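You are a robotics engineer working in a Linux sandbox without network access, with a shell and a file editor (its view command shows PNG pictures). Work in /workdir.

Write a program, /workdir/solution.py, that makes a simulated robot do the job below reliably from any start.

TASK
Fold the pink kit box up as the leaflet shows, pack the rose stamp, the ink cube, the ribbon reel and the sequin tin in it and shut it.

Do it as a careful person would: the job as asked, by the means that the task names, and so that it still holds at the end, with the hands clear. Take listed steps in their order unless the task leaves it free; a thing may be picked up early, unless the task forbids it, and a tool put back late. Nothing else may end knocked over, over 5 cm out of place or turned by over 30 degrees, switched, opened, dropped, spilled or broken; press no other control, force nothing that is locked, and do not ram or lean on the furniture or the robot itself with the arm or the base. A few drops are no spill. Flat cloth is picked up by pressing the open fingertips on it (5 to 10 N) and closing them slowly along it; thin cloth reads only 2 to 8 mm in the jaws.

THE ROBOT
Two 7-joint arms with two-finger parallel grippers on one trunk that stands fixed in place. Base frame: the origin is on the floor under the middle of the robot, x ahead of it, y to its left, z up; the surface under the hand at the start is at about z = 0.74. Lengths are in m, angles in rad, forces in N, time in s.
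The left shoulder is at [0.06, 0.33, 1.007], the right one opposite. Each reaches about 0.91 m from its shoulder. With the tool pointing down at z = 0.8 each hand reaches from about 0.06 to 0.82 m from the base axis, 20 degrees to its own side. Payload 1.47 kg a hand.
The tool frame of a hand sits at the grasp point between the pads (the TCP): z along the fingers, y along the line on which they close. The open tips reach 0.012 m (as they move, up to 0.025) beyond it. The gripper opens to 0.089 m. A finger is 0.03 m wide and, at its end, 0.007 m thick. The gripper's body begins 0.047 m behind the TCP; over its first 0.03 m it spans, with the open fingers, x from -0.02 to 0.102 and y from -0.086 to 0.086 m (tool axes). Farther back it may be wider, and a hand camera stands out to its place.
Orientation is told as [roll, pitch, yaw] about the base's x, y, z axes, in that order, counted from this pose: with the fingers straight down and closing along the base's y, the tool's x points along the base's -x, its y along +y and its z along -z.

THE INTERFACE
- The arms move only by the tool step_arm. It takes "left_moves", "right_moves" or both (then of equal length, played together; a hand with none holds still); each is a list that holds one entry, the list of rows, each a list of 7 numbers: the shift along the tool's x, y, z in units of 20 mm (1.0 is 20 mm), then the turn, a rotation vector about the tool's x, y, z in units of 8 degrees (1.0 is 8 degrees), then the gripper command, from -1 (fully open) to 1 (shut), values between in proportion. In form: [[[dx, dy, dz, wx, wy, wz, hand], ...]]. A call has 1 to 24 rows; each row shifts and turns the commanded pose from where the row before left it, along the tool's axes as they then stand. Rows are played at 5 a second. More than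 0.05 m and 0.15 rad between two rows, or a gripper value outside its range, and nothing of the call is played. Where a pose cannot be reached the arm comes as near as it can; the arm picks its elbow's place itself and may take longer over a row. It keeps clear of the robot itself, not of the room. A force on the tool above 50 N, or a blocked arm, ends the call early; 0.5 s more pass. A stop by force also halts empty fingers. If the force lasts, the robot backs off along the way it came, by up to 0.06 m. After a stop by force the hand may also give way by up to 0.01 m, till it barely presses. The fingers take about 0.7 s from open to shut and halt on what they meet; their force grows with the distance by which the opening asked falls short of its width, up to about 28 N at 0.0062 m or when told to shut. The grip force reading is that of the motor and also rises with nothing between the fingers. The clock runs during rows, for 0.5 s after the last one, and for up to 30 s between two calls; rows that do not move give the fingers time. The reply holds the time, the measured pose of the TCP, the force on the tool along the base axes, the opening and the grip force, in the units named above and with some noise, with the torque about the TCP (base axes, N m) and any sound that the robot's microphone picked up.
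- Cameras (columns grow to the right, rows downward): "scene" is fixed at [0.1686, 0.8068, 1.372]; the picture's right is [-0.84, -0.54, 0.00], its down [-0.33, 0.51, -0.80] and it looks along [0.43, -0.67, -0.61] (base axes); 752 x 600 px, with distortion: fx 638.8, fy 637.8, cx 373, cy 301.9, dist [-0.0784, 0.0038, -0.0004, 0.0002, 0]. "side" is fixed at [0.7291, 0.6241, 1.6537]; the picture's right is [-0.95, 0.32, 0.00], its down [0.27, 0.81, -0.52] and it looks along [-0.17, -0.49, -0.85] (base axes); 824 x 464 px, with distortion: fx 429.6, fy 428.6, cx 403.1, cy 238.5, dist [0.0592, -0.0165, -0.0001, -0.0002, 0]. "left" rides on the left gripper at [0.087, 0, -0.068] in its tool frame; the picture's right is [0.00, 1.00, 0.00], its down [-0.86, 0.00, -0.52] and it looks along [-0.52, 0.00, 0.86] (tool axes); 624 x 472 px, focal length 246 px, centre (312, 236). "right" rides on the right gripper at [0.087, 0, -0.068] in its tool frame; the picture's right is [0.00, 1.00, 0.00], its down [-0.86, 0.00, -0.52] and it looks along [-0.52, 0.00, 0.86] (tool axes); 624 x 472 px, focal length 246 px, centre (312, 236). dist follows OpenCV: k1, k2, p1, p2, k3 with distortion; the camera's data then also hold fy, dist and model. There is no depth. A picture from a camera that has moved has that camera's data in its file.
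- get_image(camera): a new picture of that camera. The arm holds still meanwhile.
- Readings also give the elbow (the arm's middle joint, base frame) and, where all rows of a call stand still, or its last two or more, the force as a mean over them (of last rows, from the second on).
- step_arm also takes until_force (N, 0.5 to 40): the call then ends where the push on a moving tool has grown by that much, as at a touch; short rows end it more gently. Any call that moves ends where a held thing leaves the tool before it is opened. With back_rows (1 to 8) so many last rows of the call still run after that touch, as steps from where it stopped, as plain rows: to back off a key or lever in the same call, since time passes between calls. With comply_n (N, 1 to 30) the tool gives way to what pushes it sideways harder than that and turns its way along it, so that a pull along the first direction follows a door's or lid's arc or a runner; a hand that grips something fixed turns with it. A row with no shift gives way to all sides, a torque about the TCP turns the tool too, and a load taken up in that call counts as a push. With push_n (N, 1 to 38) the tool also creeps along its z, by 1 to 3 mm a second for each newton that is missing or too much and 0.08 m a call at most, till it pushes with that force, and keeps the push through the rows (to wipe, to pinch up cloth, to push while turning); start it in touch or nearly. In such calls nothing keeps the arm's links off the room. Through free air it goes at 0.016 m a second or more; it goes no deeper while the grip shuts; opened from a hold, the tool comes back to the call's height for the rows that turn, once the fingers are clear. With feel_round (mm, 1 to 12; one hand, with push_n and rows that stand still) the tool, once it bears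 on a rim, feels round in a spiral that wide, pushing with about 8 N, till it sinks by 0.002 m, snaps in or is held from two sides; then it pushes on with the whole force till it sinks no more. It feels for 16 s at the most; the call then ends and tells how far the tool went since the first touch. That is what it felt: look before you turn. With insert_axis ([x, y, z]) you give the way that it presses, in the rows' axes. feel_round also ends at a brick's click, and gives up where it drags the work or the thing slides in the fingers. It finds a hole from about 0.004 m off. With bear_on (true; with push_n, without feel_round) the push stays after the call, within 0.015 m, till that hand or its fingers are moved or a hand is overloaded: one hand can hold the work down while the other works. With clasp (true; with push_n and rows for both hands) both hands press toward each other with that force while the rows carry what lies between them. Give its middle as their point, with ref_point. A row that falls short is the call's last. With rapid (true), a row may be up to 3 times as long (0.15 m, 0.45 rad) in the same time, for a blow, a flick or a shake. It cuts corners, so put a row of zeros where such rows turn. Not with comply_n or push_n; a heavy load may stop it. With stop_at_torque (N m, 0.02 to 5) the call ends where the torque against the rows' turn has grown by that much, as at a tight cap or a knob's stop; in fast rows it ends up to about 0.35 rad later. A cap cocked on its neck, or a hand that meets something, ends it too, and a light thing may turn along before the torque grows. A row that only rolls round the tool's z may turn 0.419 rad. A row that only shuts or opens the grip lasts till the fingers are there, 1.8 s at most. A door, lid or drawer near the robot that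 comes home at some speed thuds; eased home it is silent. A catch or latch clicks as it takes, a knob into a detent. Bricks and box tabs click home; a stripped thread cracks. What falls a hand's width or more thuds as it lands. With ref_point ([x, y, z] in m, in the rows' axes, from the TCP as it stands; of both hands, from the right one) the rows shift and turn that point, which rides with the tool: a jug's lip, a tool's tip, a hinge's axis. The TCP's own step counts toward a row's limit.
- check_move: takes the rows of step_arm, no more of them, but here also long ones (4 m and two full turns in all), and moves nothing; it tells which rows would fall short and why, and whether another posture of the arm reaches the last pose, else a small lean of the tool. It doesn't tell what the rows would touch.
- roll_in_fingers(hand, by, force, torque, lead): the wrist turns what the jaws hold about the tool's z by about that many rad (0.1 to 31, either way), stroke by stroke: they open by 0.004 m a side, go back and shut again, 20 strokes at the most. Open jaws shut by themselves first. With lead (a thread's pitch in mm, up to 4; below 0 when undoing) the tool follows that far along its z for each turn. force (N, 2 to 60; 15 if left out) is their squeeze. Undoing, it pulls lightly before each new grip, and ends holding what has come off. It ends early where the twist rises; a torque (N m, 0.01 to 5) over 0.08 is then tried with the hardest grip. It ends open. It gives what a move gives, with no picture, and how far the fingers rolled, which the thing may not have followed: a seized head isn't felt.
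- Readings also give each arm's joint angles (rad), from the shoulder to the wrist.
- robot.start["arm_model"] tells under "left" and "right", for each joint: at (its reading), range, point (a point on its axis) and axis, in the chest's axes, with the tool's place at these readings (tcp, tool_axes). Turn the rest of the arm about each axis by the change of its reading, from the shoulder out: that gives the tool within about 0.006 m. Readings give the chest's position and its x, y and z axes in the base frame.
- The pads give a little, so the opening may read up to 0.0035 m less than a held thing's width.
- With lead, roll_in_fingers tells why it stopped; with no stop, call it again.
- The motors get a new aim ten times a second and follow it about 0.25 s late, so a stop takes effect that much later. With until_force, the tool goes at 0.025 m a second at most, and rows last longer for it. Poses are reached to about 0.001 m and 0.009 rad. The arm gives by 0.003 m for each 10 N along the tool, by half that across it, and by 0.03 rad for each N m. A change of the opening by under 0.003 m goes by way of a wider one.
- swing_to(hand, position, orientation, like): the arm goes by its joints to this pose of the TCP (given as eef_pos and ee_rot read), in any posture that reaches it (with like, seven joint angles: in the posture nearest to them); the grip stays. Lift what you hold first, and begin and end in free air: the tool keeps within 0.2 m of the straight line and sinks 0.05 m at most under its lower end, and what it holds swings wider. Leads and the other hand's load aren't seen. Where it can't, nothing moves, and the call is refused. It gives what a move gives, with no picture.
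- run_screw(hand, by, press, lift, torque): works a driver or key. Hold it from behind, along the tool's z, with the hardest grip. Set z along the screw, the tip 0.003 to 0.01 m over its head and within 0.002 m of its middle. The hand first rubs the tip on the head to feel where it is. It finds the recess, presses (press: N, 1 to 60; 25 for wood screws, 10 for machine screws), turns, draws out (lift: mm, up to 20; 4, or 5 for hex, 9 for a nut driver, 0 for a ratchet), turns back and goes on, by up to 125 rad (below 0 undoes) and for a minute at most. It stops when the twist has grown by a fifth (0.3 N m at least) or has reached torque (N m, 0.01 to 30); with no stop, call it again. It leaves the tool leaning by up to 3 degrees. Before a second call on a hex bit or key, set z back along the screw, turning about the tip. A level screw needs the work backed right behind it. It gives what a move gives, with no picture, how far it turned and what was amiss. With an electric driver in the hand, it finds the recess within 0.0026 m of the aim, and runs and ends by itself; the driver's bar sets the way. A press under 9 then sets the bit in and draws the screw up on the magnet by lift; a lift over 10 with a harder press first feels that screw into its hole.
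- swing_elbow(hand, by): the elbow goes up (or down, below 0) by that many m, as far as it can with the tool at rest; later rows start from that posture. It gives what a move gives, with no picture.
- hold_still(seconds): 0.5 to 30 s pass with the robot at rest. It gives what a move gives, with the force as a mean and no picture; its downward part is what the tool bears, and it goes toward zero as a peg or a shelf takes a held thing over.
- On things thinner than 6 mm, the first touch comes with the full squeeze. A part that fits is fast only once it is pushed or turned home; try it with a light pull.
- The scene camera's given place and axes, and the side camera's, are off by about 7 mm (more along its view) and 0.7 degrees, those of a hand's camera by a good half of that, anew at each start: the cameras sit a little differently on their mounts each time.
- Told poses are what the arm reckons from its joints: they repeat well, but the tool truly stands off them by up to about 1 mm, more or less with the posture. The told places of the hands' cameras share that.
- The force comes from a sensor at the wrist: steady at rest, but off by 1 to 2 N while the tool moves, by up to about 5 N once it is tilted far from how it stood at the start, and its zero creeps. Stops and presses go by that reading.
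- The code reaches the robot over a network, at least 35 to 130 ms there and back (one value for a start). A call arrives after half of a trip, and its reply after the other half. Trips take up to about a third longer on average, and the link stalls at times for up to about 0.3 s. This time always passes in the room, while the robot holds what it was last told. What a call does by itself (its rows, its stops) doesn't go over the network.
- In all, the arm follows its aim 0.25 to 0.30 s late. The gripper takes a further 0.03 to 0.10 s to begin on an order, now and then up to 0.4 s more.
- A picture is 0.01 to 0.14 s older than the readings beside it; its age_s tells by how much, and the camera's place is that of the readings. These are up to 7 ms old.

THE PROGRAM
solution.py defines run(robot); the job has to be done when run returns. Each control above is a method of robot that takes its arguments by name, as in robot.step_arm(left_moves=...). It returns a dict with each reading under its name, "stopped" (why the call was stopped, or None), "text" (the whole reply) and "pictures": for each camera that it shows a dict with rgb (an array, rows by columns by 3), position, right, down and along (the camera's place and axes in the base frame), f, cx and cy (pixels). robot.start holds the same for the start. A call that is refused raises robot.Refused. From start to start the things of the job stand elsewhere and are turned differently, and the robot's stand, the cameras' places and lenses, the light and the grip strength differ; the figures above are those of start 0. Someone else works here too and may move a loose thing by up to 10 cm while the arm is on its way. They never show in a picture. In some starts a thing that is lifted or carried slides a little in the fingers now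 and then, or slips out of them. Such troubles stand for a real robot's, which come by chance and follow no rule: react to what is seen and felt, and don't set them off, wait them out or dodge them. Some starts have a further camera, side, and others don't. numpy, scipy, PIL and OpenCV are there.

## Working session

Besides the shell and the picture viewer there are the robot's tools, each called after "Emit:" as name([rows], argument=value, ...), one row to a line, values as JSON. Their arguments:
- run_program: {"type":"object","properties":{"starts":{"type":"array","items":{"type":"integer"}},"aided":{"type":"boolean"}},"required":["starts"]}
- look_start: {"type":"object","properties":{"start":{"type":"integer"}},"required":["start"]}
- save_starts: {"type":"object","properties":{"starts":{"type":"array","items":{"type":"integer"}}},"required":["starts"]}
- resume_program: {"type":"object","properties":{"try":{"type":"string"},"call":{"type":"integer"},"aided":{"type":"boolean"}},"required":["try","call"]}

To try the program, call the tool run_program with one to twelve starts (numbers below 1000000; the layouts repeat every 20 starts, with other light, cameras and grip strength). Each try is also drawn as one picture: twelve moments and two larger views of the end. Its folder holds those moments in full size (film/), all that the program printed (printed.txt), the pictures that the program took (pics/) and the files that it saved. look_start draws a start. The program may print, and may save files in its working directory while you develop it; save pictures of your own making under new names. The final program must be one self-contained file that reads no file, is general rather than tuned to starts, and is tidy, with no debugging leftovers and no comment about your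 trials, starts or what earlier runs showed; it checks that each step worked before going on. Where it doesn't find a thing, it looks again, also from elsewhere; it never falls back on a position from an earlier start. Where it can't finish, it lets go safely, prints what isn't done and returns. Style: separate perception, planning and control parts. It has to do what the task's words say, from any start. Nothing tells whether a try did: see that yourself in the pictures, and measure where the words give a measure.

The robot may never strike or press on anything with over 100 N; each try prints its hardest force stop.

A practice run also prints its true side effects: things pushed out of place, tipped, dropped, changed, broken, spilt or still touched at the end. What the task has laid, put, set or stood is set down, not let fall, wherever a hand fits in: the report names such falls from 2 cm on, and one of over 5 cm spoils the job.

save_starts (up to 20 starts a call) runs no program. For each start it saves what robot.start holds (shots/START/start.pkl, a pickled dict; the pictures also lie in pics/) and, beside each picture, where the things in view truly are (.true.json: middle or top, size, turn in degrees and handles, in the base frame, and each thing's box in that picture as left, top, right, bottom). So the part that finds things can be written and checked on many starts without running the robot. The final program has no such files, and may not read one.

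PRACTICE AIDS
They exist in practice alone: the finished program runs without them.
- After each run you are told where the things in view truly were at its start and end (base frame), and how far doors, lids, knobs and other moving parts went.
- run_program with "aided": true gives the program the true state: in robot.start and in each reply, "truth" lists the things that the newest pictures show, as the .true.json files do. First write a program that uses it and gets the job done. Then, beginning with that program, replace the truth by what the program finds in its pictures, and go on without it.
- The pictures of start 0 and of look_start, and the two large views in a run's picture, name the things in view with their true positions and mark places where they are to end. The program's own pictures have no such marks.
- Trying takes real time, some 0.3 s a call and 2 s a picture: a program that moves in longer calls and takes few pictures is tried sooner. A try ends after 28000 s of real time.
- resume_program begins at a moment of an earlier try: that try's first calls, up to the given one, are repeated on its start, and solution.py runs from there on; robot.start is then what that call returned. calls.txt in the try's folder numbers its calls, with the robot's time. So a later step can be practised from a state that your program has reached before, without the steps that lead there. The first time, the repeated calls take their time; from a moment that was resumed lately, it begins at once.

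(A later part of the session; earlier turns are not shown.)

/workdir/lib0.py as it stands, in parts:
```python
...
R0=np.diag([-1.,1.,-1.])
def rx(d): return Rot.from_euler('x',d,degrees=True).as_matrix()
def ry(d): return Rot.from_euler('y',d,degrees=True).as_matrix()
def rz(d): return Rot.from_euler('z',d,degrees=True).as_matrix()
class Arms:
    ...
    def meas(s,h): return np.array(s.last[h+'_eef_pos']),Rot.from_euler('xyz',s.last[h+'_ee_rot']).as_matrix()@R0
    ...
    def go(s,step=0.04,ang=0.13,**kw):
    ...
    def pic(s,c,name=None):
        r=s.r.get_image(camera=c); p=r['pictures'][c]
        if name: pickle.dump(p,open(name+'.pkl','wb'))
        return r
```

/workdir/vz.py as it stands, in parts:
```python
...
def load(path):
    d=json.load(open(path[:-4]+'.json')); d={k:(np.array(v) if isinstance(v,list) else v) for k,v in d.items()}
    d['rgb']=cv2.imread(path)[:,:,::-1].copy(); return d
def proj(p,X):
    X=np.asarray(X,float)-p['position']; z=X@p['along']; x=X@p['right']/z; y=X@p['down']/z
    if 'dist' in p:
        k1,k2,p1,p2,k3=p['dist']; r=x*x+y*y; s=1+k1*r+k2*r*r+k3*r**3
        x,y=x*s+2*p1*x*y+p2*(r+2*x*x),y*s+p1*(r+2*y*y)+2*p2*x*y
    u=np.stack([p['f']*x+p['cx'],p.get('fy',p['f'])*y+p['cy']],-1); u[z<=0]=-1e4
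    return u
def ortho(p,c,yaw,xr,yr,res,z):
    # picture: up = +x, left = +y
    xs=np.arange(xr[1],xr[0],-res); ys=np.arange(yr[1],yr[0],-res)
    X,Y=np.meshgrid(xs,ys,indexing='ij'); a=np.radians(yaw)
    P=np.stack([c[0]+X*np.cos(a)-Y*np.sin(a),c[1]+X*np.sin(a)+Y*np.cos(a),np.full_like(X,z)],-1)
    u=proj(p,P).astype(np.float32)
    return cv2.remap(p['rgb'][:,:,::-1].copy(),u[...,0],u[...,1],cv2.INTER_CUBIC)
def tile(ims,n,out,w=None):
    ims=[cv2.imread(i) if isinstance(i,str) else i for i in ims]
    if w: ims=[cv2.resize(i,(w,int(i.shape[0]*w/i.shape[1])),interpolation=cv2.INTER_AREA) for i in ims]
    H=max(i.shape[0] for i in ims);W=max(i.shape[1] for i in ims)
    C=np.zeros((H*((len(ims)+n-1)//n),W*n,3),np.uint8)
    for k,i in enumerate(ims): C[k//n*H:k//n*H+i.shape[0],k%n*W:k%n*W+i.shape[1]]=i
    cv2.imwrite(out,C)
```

View /workdir/v/a.png

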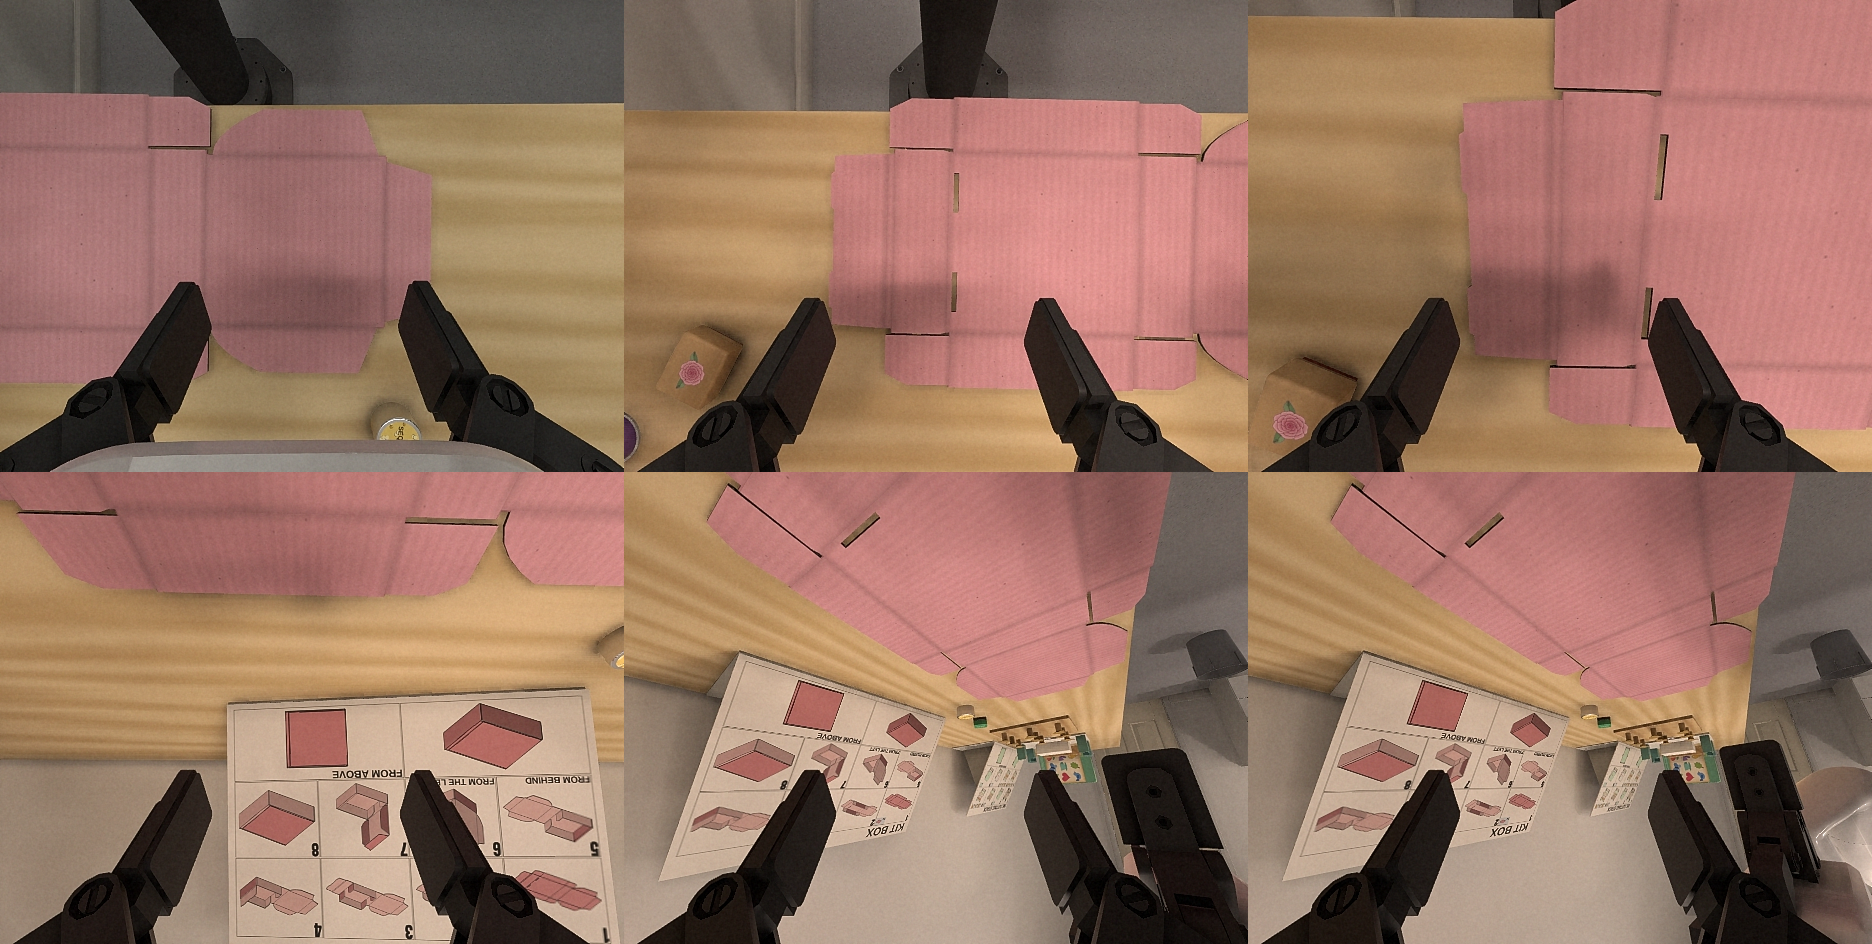

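View /workdir/v/b.png

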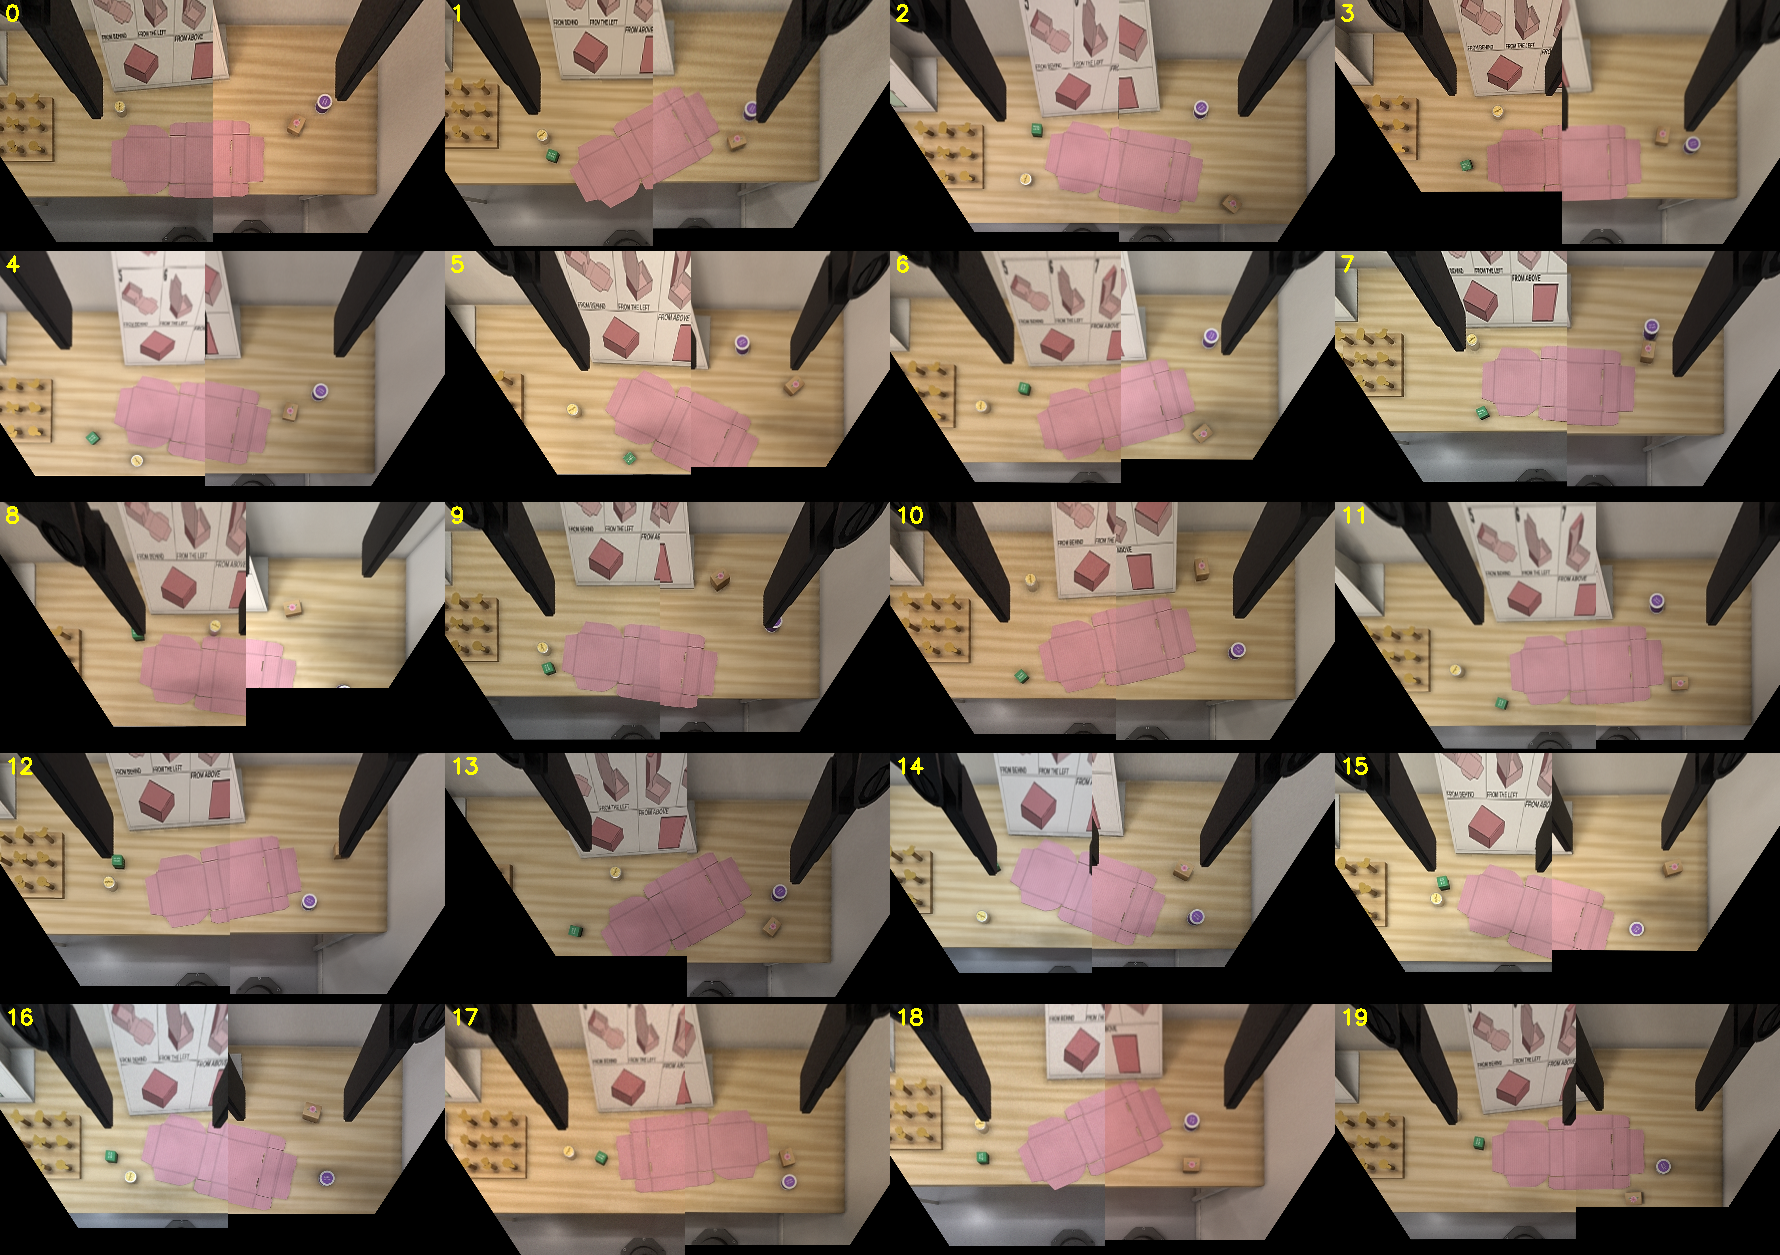

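```bash
cd /workdir; python3 -c "
from vz import *
d='runs/002_start0/pics/'
res=0.00033
a=ortho(load(d+'002_left.png'),(0.5237,0.054),-0.95,(-0.15,0.15),(-0.22,0.37),res,0.743)
b=ortho(load(d+'003_right.png'),(0.5237,0.054),-0.95,(-0.15,0.15),(-0.22,0.37),res,0.743)
for im in(a,b):
  for y in range(-200,370,50): u=int((0.37-y/1000)/res); cv2.line(im,(u,0),(u,12),(255,255,0)); cv2.putText(im,str(y),(u,25),0,.5,(255,255,0))
  for x in range(-100,150,50): v=int((0.15-x/1000)/res); cv2.line(im,(0,v),(12,v),(255,255,0)); cv2.putText(im,str(x),(12,v),0,.5,(255,255,0))
tile([a,b],1,'v/a.png')
"
cat > e2.py <<'E'
def run(robot):
    A=Arms(robot)
    def show():
        r=A.last; print([r[k] for k in('left_eef_pos','left_ee_rot','left_joint angles','left_finger_gap','right_eef_pos','right_ee_rot','right_joint angles','right_finger_gap')])
    Rl=rz(-90)@ry(-55)@R0
    A.go(right=[([0.45,-0.13,1.0],R0)])
    A.last=robot.swing_to(hand='left',position=[0.45,0.03,1.08],orientation=list(Rot.from_matrix(Rl@R0.T).as_euler('xyz')))
    A.cmd['left']=A.meas('left')
    for y,g in((0,-1),(0,1),(90,1),(90,-1)):
        A.go(right=[([0.45,-0.13,1.0],rz(y)@R0,g),(None,None),(None,None),(None,None)]); show(); A.pic('left')
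    A.pic('scene');A.pic('side')
E
cat lib0.py e2.py > solution.py
```

```text
(no output)
```

View /workdir/v/a.png

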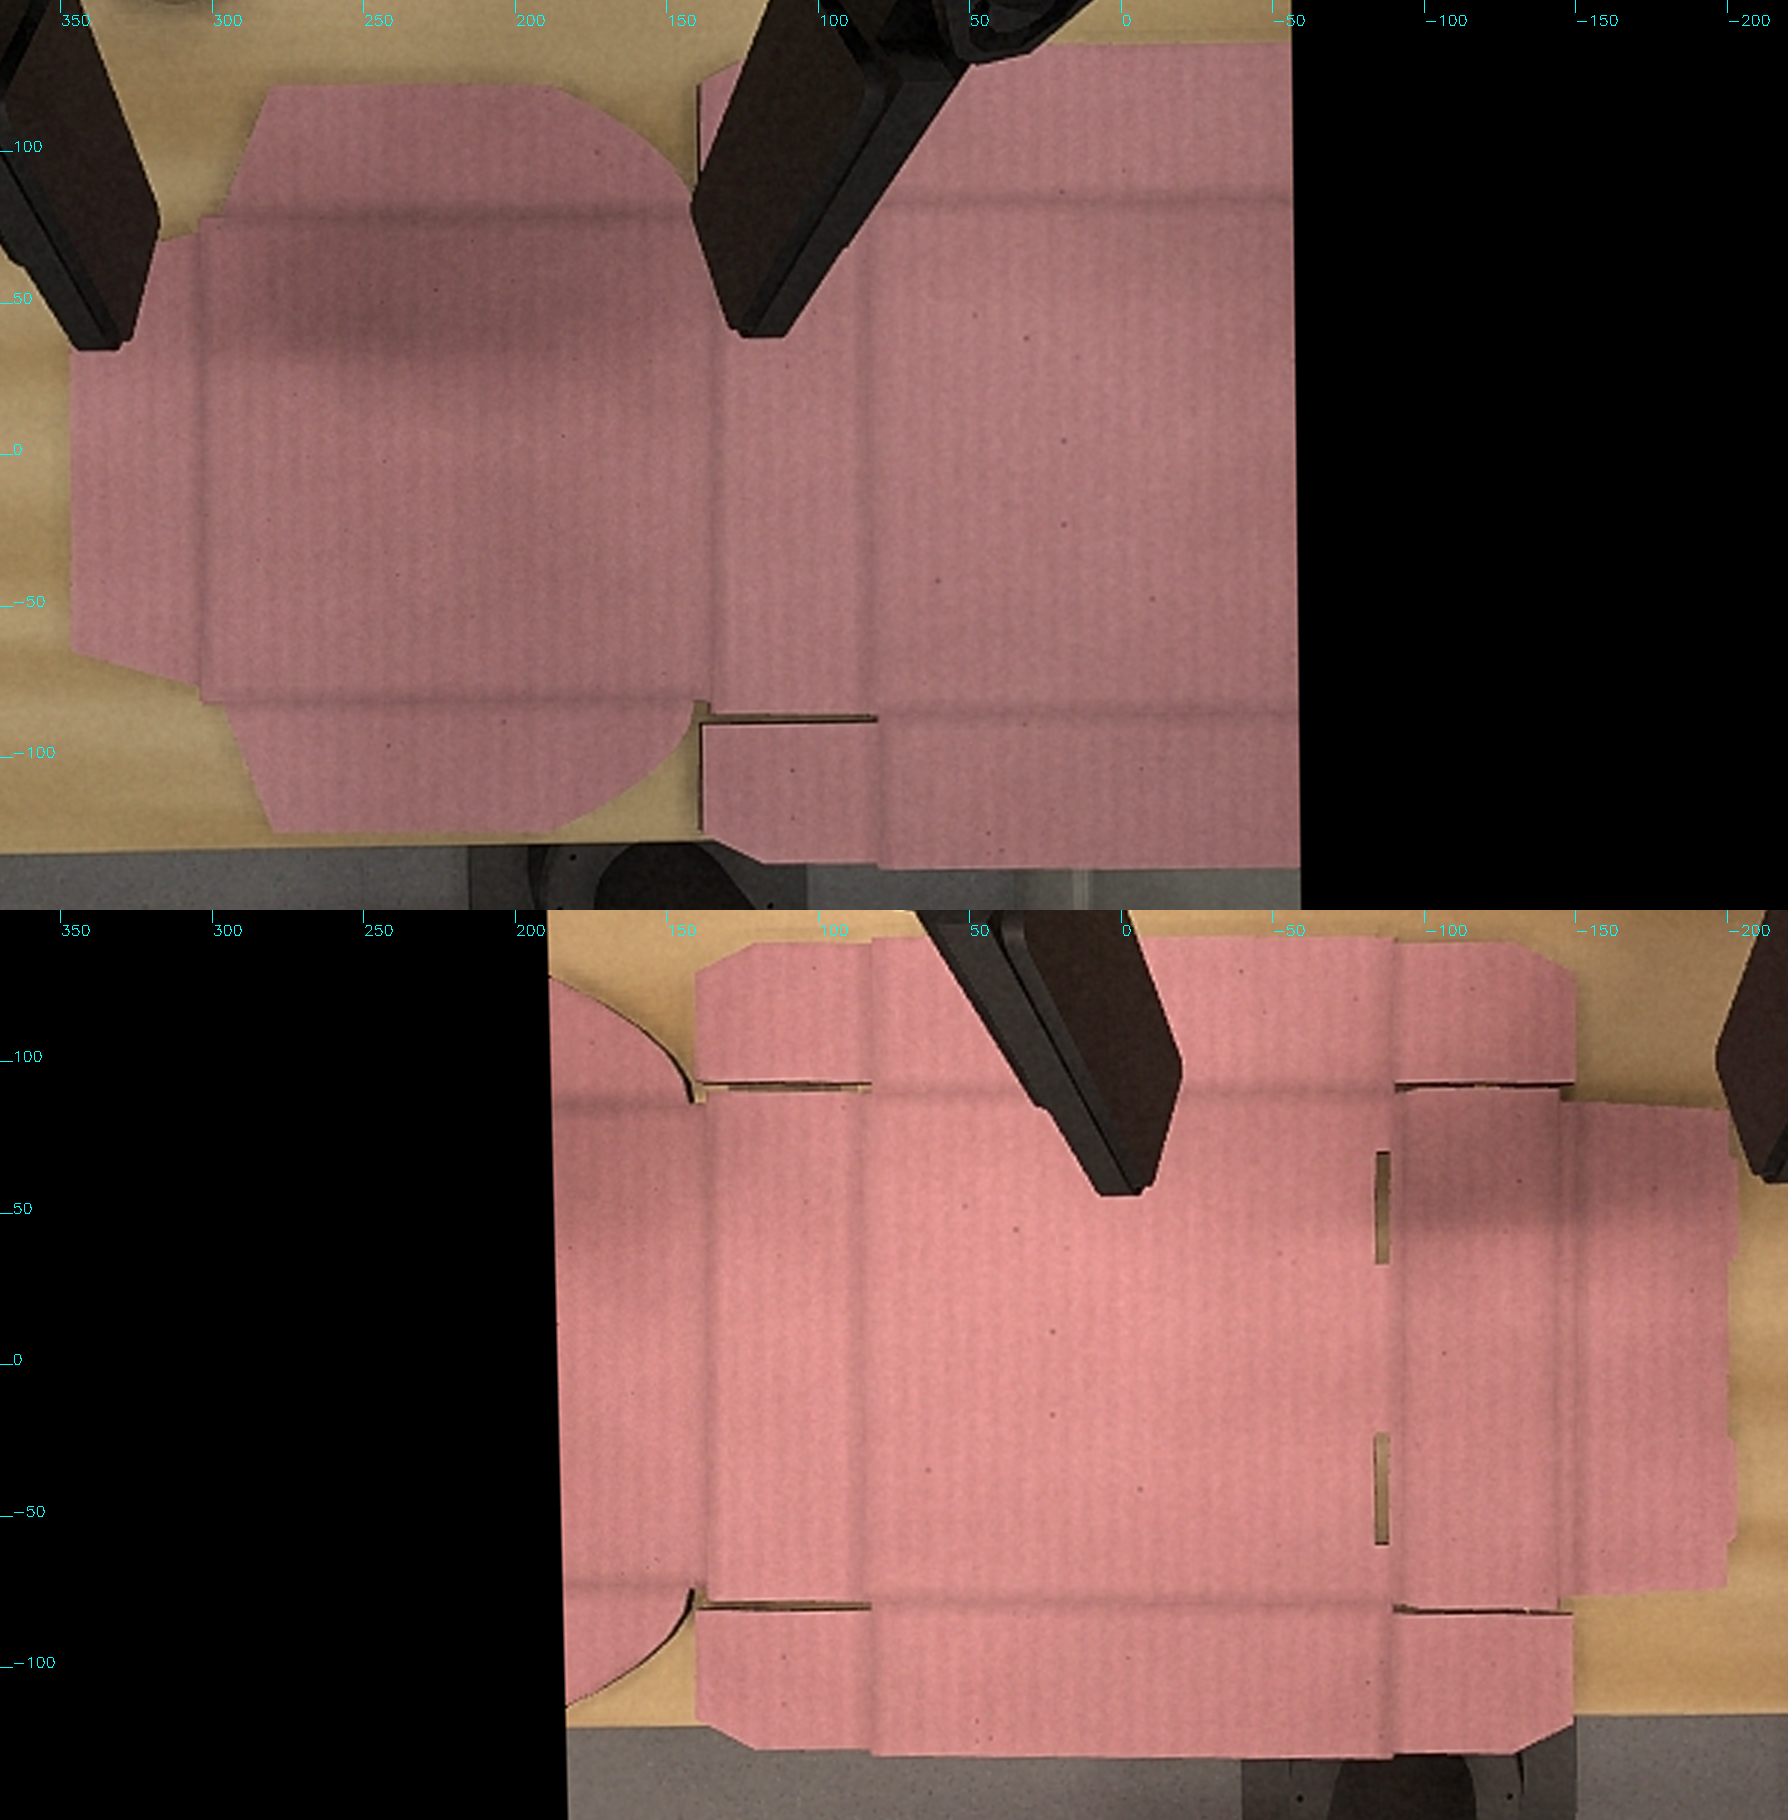

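Emit:
run_program(starts=[11], aided=true)

```text
start 11: the program ran to its end; ended at 18 s after 12 calls; force stops 0; side effects: none; picture: runs/003_start11/film.png
truly, at the start (base frame, m): pink kit box middle [0.512, -0.18, 0.741], turned 4.0 degrees; rose stamp middle [0.444, -0.434, 0.751], turned 93.0 degrees; pink kit box inside top [0.512, -0.178, 0.743], turned 4.0 degrees; ink cube middle [0.375, 0.199, 0.75], turned 161.0 degrees; ribbon reel middle [0.722, -0.356, 0.75], turned -134.0 degrees; sequin tin middle [0.491, 0.354, 0.751], turned -32.0 degrees; pink kit box left front ear middle [0.41, -0.302, 0.741], turned to -0.0 degrees (shut 90.0, open 0.0); pink kit box wall top middle [0.521, -0.323, 0.741], turned to -0.0 degrees (shut 90.0, open 0.0); pink kit box inner wall middle [0.523, -0.352, 0.741], turned to -0.0 degrees (shut 90.0, open 0.0); pink kit box front wall middle [0.52, -0.295, 0.741], turned to -0.0 degrees (shut 90.0, open 0.0); pink kit box left lid wing middle [0.398, 0.041, 0.741], turned to 0.0 degrees (shut 90.0, open 0.0); pink kit box left side middle [0.403, -0.187, 0.741], turned to 0.0 degrees (shut 90.0, open 0.0); pink kit box lid middle [0.498, 0.044, 0.741], turned to 0.0 degrees (shut 90.0, open 0.0); pink kit box left back ear middle [0.395, -0.073, 0.741], turned to 0.0 degrees (shut 90.0, open 0.0); pink kit box lid flap middle [0.491, 0.148, 0.741], turned to 0.0 degrees (shut 90.0, open 0.0); pink kit box back wall middle [0.505, -0.066, 0.741], turned to -0.0 degrees (shut 90.0, open 0.0)
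truly, at the end (base frame, m): pink kit box middle [0.512, -0.18, 0.741], turned 4.0 degrees; rose stamp middle [0.444, -0.434, 0.751], turned 93.0 degrees; pink kit box inside top [0.512, -0.178, 0.743], turned 4.0 degrees; ink cube middle [0.375, 0.199, 0.75], turned 161.0 degrees; ribbon reel middle [0.722, -0.356, 0.75], turned -134.0 degrees; sequin tin middle [0.491, 0.354, 0.751], turned -32.0 degrees; pink kit box left side middle [0.403, -0.187, 0.741], turned to 0.0 degrees (shut 90.0, open 0.0); pink kit box left back ear middle [0.395, -0.073, 0.741], turned to 0.0 degrees (shut 90.0, open 0.0); pink kit box back wall middle [0.505, -0.066, 0.741], turned to -0.0 degrees (shut 90.0, open 0.0); pink kit box right side middle [0.622, -0.173, 0.741], turned to 0.0 degrees (shut 90.0, open 0.0); pink kit box left front ear middle [0.41, -0.302, 0.741], turned to -0.0 degrees (shut 90.0, open 0.0); pink kit box right back ear middle [0.614, -0.059, 0.741], turned to 0.0 degrees (shut 90.0, open 0.0); pink kit box front wall middle [0.52, -0.295, 0.741], turned to -0.0 degrees (shut 90.0, open 0.0); pink kit box left lid wing middle [0.398, 0.041, 0.741], turned to 0.0 degrees (shut 90.0, open 0.0); pink kit box lid middle [0.498, 0.044, 0.741], turned to 0.0 degrees (shut 90.0, open 0.0); pink kit box wall top middle [0.521, -0.323, 0.741], turned to -0.0 degrees (shut 90.0, open 0.0)
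truly, parts that move: pink kit box left front ear turns from 90 (shut) to 0 (open) degrees: -0 at the start, -0 to -0 on the way, -0 at the end; pink kit box wall top turns from 90 (shut) to 0 (open) degrees: -0 at the start, -0 to -0 on the way, -0 at the end; pink kit box inner wall turns from 90 (shut) to 0 (open) degrees: -0 at the start, -0 to -0 on the way, -0 at the end; pink kit box front wall turns from 90 (shut) to 0 (open) degrees: -0 at the start, -0 to -0 on the way, -0 at the end; pink kit box left lid wing turns from 90 (shut) to 0 (open) degrees: 0 at the start, 0 to 0 on the way, 0 at the end; pink kit box left side turns from 90 (shut) to 0 (open) degrees: 0 at the start, 0 to 0 on the way, 0 at the end; pink kit box lid turns from 90 (shut) to 0 (open) degrees: 0 at the start, 0 to 0 on the way, 0 at the end; pink kit box left back ear turns from 90 (shut) to 0 (open) degrees: 0 at the start, 0 to 0 on the way, 0 at the end
[[0.4501, 0.0303, 1.08], [0.002, -0.956, -1.571], [0.215, -0.216, 0.099, 2.208, 1.094, 1.093, 1.368], 0.0889, [0.4506, -0.1298, 1.0002], [0.0, 0.0, 0.0], [1.415, -0.197, -0.878, 2.077, -0.162, 1.197, -2.534], 0.0889]
[[0.4501, 0.0303, 1.08], [0.002, -0.956, -1.571], [0.215, -0.216, 0.099, 2.208, 1.094, 1.093, 1.368], 0.0889, [0.4506, -0.1298, 1.0003], [0.0, 0.0, 0.0], [1.415, -0.197, -0.878, 2.077, -0.162, 1.197, -2.534], 0.0]
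[[0.4501, 0.03, 1.0801], [0.002, -0.956, -1.571], [0.216, -0.215, 0.099, 2.208, 1.094, 1.093, 1.368], 0.0889, [0.4508, -0.1302, 1.001], [0.002, -0.003, 1.398], [2.834, -1.864, -0.623, 1.93, -1.564, 2.545, -3.063], 0.0]
[[0.4501, 0.0301, 1.08], [0.002, -0.956, -1.571], [0.216, -0.216, 0.099, 2.208, 1.094, 1.093, 1.368], 0.0889, [0.451, -0.1303, 1.0001], [0.0, -0.003, 1.398], [2.833, -1.866, -0.625, 1.934, -1.564, 2.543, -3.065], 0.0885]
```

```bash
cd /workdir; ls runs/003_start11/pics | grep png; python3 -c "
from vz import *
import glob
fs=sorted(glob.glob('runs/003_start11/pics/*left.png'))[1:]
ims=[]
res=0.0005
for f in fs:
    p=load(f)
    X,Z=np.meshgrid(np.arange(-.12,.11,res),np.arange(.22,-.04,-res))
    u=proj(p,np.stack([0.4506+X,np.full_like(X,-0.13),1.0+Z],-1)).astype(np.float32)
    im=cv2.remap(p['rgb'][:,:,::-1].copy(),u[...,0],u[...,1],cv2.INTER_CUBIC)
    im=(255*(im/255.)**0.6).astype(np.uint8)
    for x in range(-100,101,20): a=int((x/1000+.12)/res); cv2.line(im,(a,510),(a,520),(0,0,255)); cv2.putText(im,str(x),(a-10,505),0,.35,(0,0,255))
    for z in range(-20,221,20): a=int((.22-z/1000)/res); cv2.line(im,(0,a),(10,a),(0,0,255)); cv2.putText(im,str(z),(12,a),0,.35,(0,0,255))
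    ims.append(im)
tile(ims,4,'v/a.png')
"
```

```text
000_left.png
000_right.png
000_scene.png
000_side.png
005_left.png
007_left.png
010_left.png
012_left.png
013_scene.png
014_side.png
```

View /workdir/v/a.png

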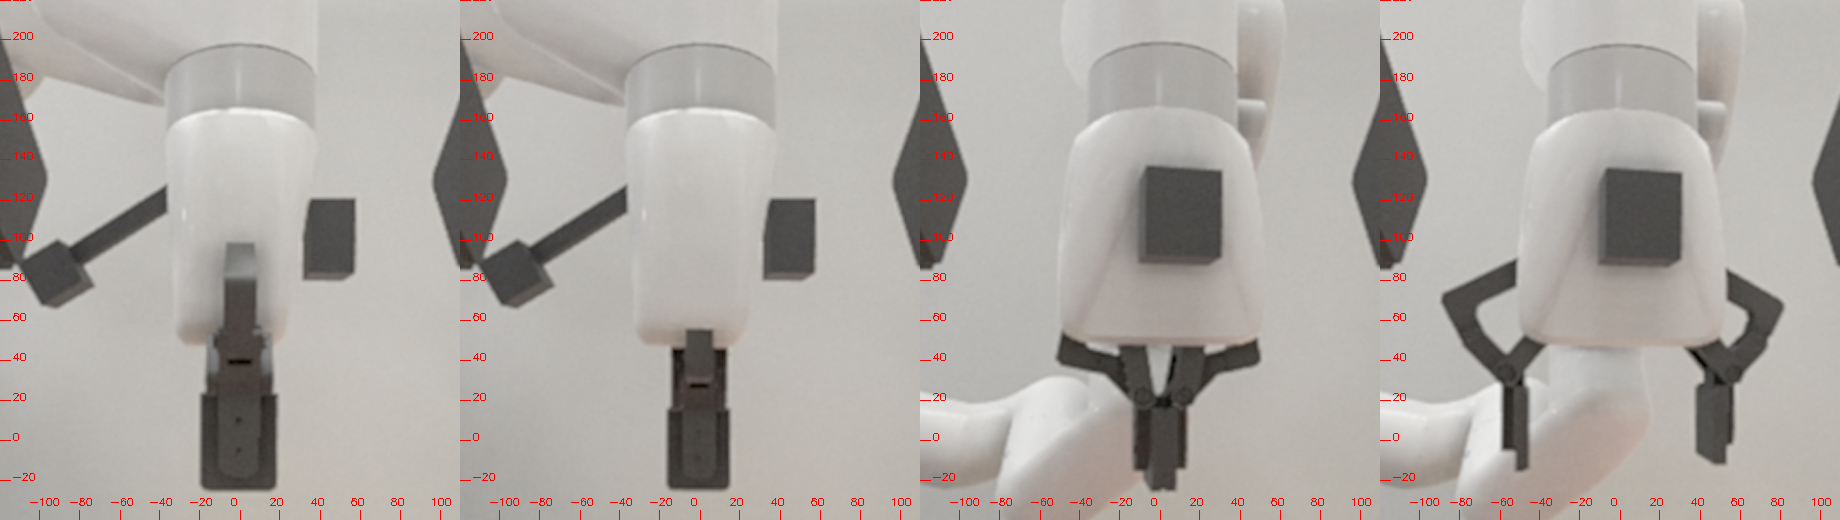

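```bash
cd /workdir
cat >> lib0.py <<'E'
def tipz(gap): return np.sqrt(0.055**2-(gap/2-0.009)**2)-0.0299
def gcmd(gap): return 1-2*gap/0.089
SH={'inner wall':'IW','wall top':'WT','front wall':'FW','back wall':'BW','lid':'LID','lid flap':'FL','left lid wing':'LW','right lid wing':'RW','left side':'LS','right side':'RS','left front ear':'LFE','right front ear':'RFE','left back ear':'LBE','right back ear':'RBE'}
def tr(r):
    o={};b=''
    for t in r.get('truth',[]):
        if 'now' in t and t['name'][13:] in SH: o[SH[t['name'][13:]]]=t['now']
        if t['name']=='pink kit box': b=f"box {t['centre']} {t['yaw']} {t['tilt']}"
    return b+' '+' '.join(f'{k}={o[k]:.0f}' for k in SH.values() if k in o and abs(o[k])>0.6)
def boxframe(r):
    T={t['name']:t for t in r['truth']}; c=np.array(T['pink kit box']['centre']); l=T['pink kit box lid']['centre']
    return np.array([c[0],c[1],0.74]),rz(np.degrees(np.arctan2(l[1]-c[1],l[0]-c[0]))-90)
E
cat > e3.py <<'E'
def run(robot):
    A=Arms(robot); c,B=boxframe(robot.start)
    def P(p,R,off): return (c+B@(np.array(p)/1000-R@np.array(off)),B@R)
    def show(n,h,off):
        p,R=A.meas(h); print(n,A.last['t'],(B.T@(p+R@off-c)*1000).round(1),A.last[h+'_wrist_force'],tr(A.last))
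    RL=rx(-25)@R0; oL=np.array([0,0,tipz(0)])
    # right: open, camera toward -y, closing along x
    RR=ry(8)@rz(-270)@R0
    sy=np.sign(RR[0,1]); oR=np.array([0,sy*0.0445,tipz(0.089)])
    A.go(left=[(*P([0,60,100],RL,oL),1)],right=[([0.45,-0.2,1.0],rz(-135)@R0),([0.45,-0.2,1.0],B@RR)])
    A.go(left=[P([0,60,12],RL,oL)]); A.go(left=[P([0,60,-5],RL,oL)],step=0.002,until_force=12); show('hold','left',oL)
    p,R=A.cmd['left']; A.go(left=[(p-[0,0,.003],R)]); show('hold','left',oL)
    y=-55
    A.go(right=[P([143,y,100],RR,oR),P([143,y,8],RR,oR)]); show('a','right',oR); print(A.last['right_joint angles'],A.last['right_elbow'])
    A.go(right=[P([143,y,-4],RR,oR)],step=0.001,until_force=3); show('table','right',oR)
    p,R=A.meas('right'); z=(p+R@oR-c)[2]*1000+0.5
    A.go(right=[P([143,y,z],RR,oR)]); show('up','right',oR)
    A.pic('right')
    for x in(137,136,135,134,133):
        A.go(right=[P([x,y,z],RR,oR),(None,None),(None,None)],step=0.002); show('in','right',oR)
        if abs(A.last['right_wrist_force'][0])>5: break
    r=x-84
    for a in(3,6,12,20,30,45):
        A.go(right=[P([84+r*np.cos(np.radians(a)),y,z+r*np.sin(np.radians(a))],RR,oR),(None,None),(None,None)],step=0.002); show(f'arc{a}','right',oR)
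    A.pic('right')
    A.go(right=[P([150,y,38],RR,oR)],step=0.005); show('rel','right',oR)
    print(tr(A.pic('right')))
E
cat lib0.py e3.py > solution.py
```

```text
(no output)
```

Emit:
run_program(starts=[0], aided=true)

```text
start 0: the program ran to its end; ended at 39 s after 23 calls; force stops 0; side effects: kit box is still touched; picture: runs/004_start0/film.png
truly, at the start (base frame, m): pink kit box middle [0.524, 0.054, 0.741], turned -1.0 degrees; rose stamp middle [0.633, -0.256, 0.751], turned -27.0 degrees; pink kit box inside top [0.524, 0.055, 0.743], turned -1.0 degrees; ink cube middle [0.712, 0.473, 0.75], turned -23.0 degrees; ribbon reel middle [0.706, -0.349, 0.75], turned 157.0 degrees; sequin tin middle [0.699, 0.368, 0.751], turned -4.0 degrees; pink kit box inner wall middle [0.521, -0.118, 0.741], turned to -0.0 degrees (shut 90.0, open 0.0); pink kit box left front ear middle [0.412, -0.059, 0.741], turned to -0.0 degrees (shut 90.0, open 0.0); pink kit box left back ear middle [0.416, 0.17, 0.741], turned to 0.0 degrees (shut 90.0, open 0.0); pink kit box wall top middle [0.521, -0.09, 0.741], turned to -0.0 degrees (shut 90.0, open 0.0); pink kit box left lid wing middle [0.428, 0.283, 0.741], turned to 0.0 degrees (shut 90.0, open 0.0); pink kit box front wall middle [0.522, -0.061, 0.741], turned to -0.0 degrees (shut 90.0, open 0.0); pink kit box back wall middle [0.526, 0.168, 0.741], turned to -0.0 degrees (shut 90.0, open 0.0); pink kit box lid middle [0.527, 0.278, 0.741], turned to 0.0 degrees (shut 90.0, open 0.0); pink kit box left side middle [0.414, 0.056, 0.741], turned to -0.0 degrees (shut 90.0, open 0.0); pink kit box right front ear middle [0.631, -0.063, 0.741], turned to -0.0 degrees (shut 90.0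, open 0.0)
truly, at the end (base frame, m): pink kit box middle [0.523, 0.054, 0.741], turned -1.0 degrees; rose stamp middle [0.633, -0.256, 0.751], turned -27.0 degrees; pink kit box inside top [0.523, 0.055, 0.743], turned -1.0 degrees; ink cube middle [0.712, 0.473, 0.75], turned -23.0 degrees; ribbon reel middle [0.706, -0.349, 0.75], turned 157.0 degrees; sequin tin middle [0.699, 0.368, 0.751], turned -4.0 degrees; pink kit box back wall middle [0.526, 0.168, 0.741], turned to 0.0 degrees (shut 90.0, open 0.0); pink kit box right side middle [0.633, 0.051, 0.742], turned to 0.2 degrees (shut 90.0, open 0.0); pink kit box right front ear middle [0.63, -0.064, 0.742], turned to -0.0 degrees (shut 90.0, open 0.0); pink kit box right back ear middle [0.635, 0.165, 0.742], turned to 0.0 degrees (shut 90.0, open 0.0); pink kit box left back ear middle [0.416, 0.171, 0.742], turned to 0.0 degrees (shut 90.0, open 0.0); pink kit box left side middle [0.413, 0.056, 0.742], turned to 0.0 degrees (shut 90.0, open 0.0); pink kit box front wall middle [0.52, -0.061, 0.741], turned to -0.0 degrees (shut 90.0, open 0.0); pink kit box wall top middle [0.519, -0.09, 0.741], turned to -0.0 degrees (shut 90.0, open 0.0); pink kit box lid middle [0.528, 0.278, 0.741], turned to -0.0 degrees (shut 90.0, open 0.0); pink kit box inner wall middle [0.519, -0.118, 0.741], turned to 0.0 degrees (shut 90.0, open 0.0)
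truly, parts that move: pink kit box inner wall turns from 90 (shut) to 0 (open) degrees: -0 at the start, -0 to -0 on the way, 0 at the end; pink kit box left front ear turns from 90 (shut) to 0 (open) degrees: -0 at the start, -0 to -0 on the way, -0 at the end; pink kit box left back ear turns from 90 (shut) to 0 (open) degrees: 0 at the start, 0 to 0 on the way, 0 at the end; pink kit box wall top turns from 90 (shut) to 0 (open) degrees: -0 at the start, -0 to -0 on the way, -0 at the end; pink kit box left lid wing turns from 90 (shut) to 0 (open) degrees: 0 at the start, 0 to 0 on the way, 0 at the end; pink kit box front wall turns from 90 (shut) to 0 (open) degrees: -0 at the start, -0 to -0 on the way, -0 at the end; pink kit box back wall turns from 90 (shut) to 0 (open) degrees: -0 at the start, -0 to -0 on the way, 0 at the end; pink kit box lid turns from 90 (shut) to 0 (open) degrees: 0 at the start, 0 to 0 on the way, -0 at the end
STOP stopped in row 9 (left hand): the force on the tool changed by as much as was asked; the commanded pose now lies on the row's line, as far along as the tool got
hold 13.0 [ 0.4 59.4  4.3] [0.1, 0.6, 2.8] box [0.524, 0.054, 0.741] -1.0 0 
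hold 13.7 [ 0.5 59.5  3.8] [-0.6, 0.0, 7.7] box [0.524, 0.054, 0.741] -1.0 0 
a 16.6 [143.6 -55.6   8.5] [0.1, -0.4, -0.1] box [0.524, 0.054, 0.741] -1.0 0 
[0.648, 0.993, -0.246, 1.122, 0.297, 1.182, 1.951] [0.286, -0.175, 1.124]
STOP stopped in row 13 (right hand): the force on the tool changed by as much as was asked; the commanded pose now lies on the row's line, as far along as the tool got
table 19.8 [143.7 -55.    0.5] [-0.4, 0.1, 0.9] box [0.524, 0.054, 0.741] -1.0 0 
up 20.5 [142.8 -55.6   0.8] [0.3, -0.5, 0.7] box [0.524, 0.054, 0.741] -1.0 0 
in 22.1 [136.3 -54.8   0.9] [0.1, 0.1, 0.2] box [0.524, 0.054, 0.741] -1.0 0 
in 23.3 [135.4 -55.3   0.8] [0.1, -0.1, 0.3] box [0.524, 0.054, 0.741] -1.0 0 
in 24.5 [134.7 -54.4   0.8] [0.1, -0.1, 0.1] box [0.524, 0.054, 0.741] -1.0 0 
in 25.6 [134.1 -55.    1. ] [0.4, -0.4, 0.2] box [0.524, 0.054, 0.741] -1.0 0 
in 26.8 [132.9 -55.6   1.1] [1.6, -1.0, 0.9] box [0.523, 0.054, 0.741] -1.0 0 
arc3 28.1 [132.5 -55.    3.1] [-0.1, -0.2, 0.5] box [0.523, 0.054, 0.741] -1.0 0 
arc6 29.5 [132.5 -54.8   6.2] [0.2, -0.3, 0.3] box [0.523, 0.054, 0.741] -1.0 0 
arc12 31.1 [131.8 -55.5  10.8] [-0.2, -0.1, 0.0] box [0.523, 0.054, 0.741] -1.0 0 
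arc20 32.8 [130.1 -54.9  17.7] [0.0, 0.0, 0.4] box [0.523, 0.054, 0.741] -1.0 0 
arc30 34.8 [126.2 -54.5  25.7] [0.2, 0.2, 0.4] box [0.523, 0.054, 0.741] -1.0 0 
arc45 37.1 [118.7 -55.   35.7] [0.0, 0.2, 0.1] box [0.523, 0.054, 0.741] -1.0 0 
rel 39.1 [149.4 -55.2  38.5] [0.2, 0.2, 0.1] box [0.523, 0.054, 0.741] -1.0 0 
box [0.523, 0.054, 0.741] -1.0 0
```

```bash
cd /workdir; cat > e3.py <<'E'
def run(robot):
    A=Arms(robot); c,B=boxframe(robot.start)
    def P(p,R,off): return (c+B@(np.array(p)/1000-R@np.array(off)),B@R)
    def show(n,h,off):
        p,R=A.meas(h); print(n,A.last['t'],(B.T@(p+R@off-c)*1000).round(1),A.last[h+'_wrist_force'],tr(A.last))
    RL=rx(-20)@rz(270)@R0; oL=np.array([0.013,0,tipz(0.089)])
    RR=ry(8)@rz(-270)@R0
    sy=np.sign(RR[0,1]); oR=np.array([0,sy*0.0445,tipz(0.089)])
    A.go(left=[([0.45,0.2,1.0],rz(135)@R0),([0.45,0.2,1.0],B@RL),P([-25,30,100],RL,oL)],right=[([0.45,-0.2,1.0],rz(-135)@R0),([0.45,-0.2,1.0],B@RR)])
    A.go(left=[P([-25,30,12],RL,oL)]); A.go(left=[P([-25,30,-5],RL,oL)],step=0.002,until_force=12); show('hold','left',oL)
    p,R=A.cmd['left']; A.go(left=[(p-[0,0,.006],R)]); show('hold','left',oL)
    y=-35
    A.go(right=[P([143,y,100],RR,oR),P([143,y,8],RR,oR)]); show('a','right',oR); print(A.last['right_joint angles'],A.last['right_elbow'])
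    A.go(right=[P([143,y,-4],RR,oR)],step=0.001,until_force=3); show('table','right',oR)
    p,R=A.meas('right'); z=(p+R@oR-c)[2]*1000+0.3
    A.go(right=[P([143,y,z],RR,oR)]); show('up','right',oR)
    A.pic('right')
    for x in(136,135,134,133,132,131,130):
        A.go(right=[P([x,y,z],RR,oR),(None,None),(None,None)],step=0.002); show('in','right',oR)
        if abs(A.last['right_wrist_force'][0])>6: break
    r=x-84
    def arc(a): return P([84+r*np.cos(np.radians(a)),y,z+r*np.sin(np.radians(a))],RR,oR)
    for a in(3,6,12,20,30):
        A.go(right=[arc(a),(None,None),(None,None)],step=0.002); show(f'arc{a}','right',oR)
    A.go(right=[P([145,y,25],RR,oR)],step=0.005); show('rel','right',oR)
    A.last=robot.hold_still(seconds=5); show('wait','right',oR)
    print(tr(A.pic('right')))
E
cat lib0.py e3.py > solution.py
```

```text
(no output)
```

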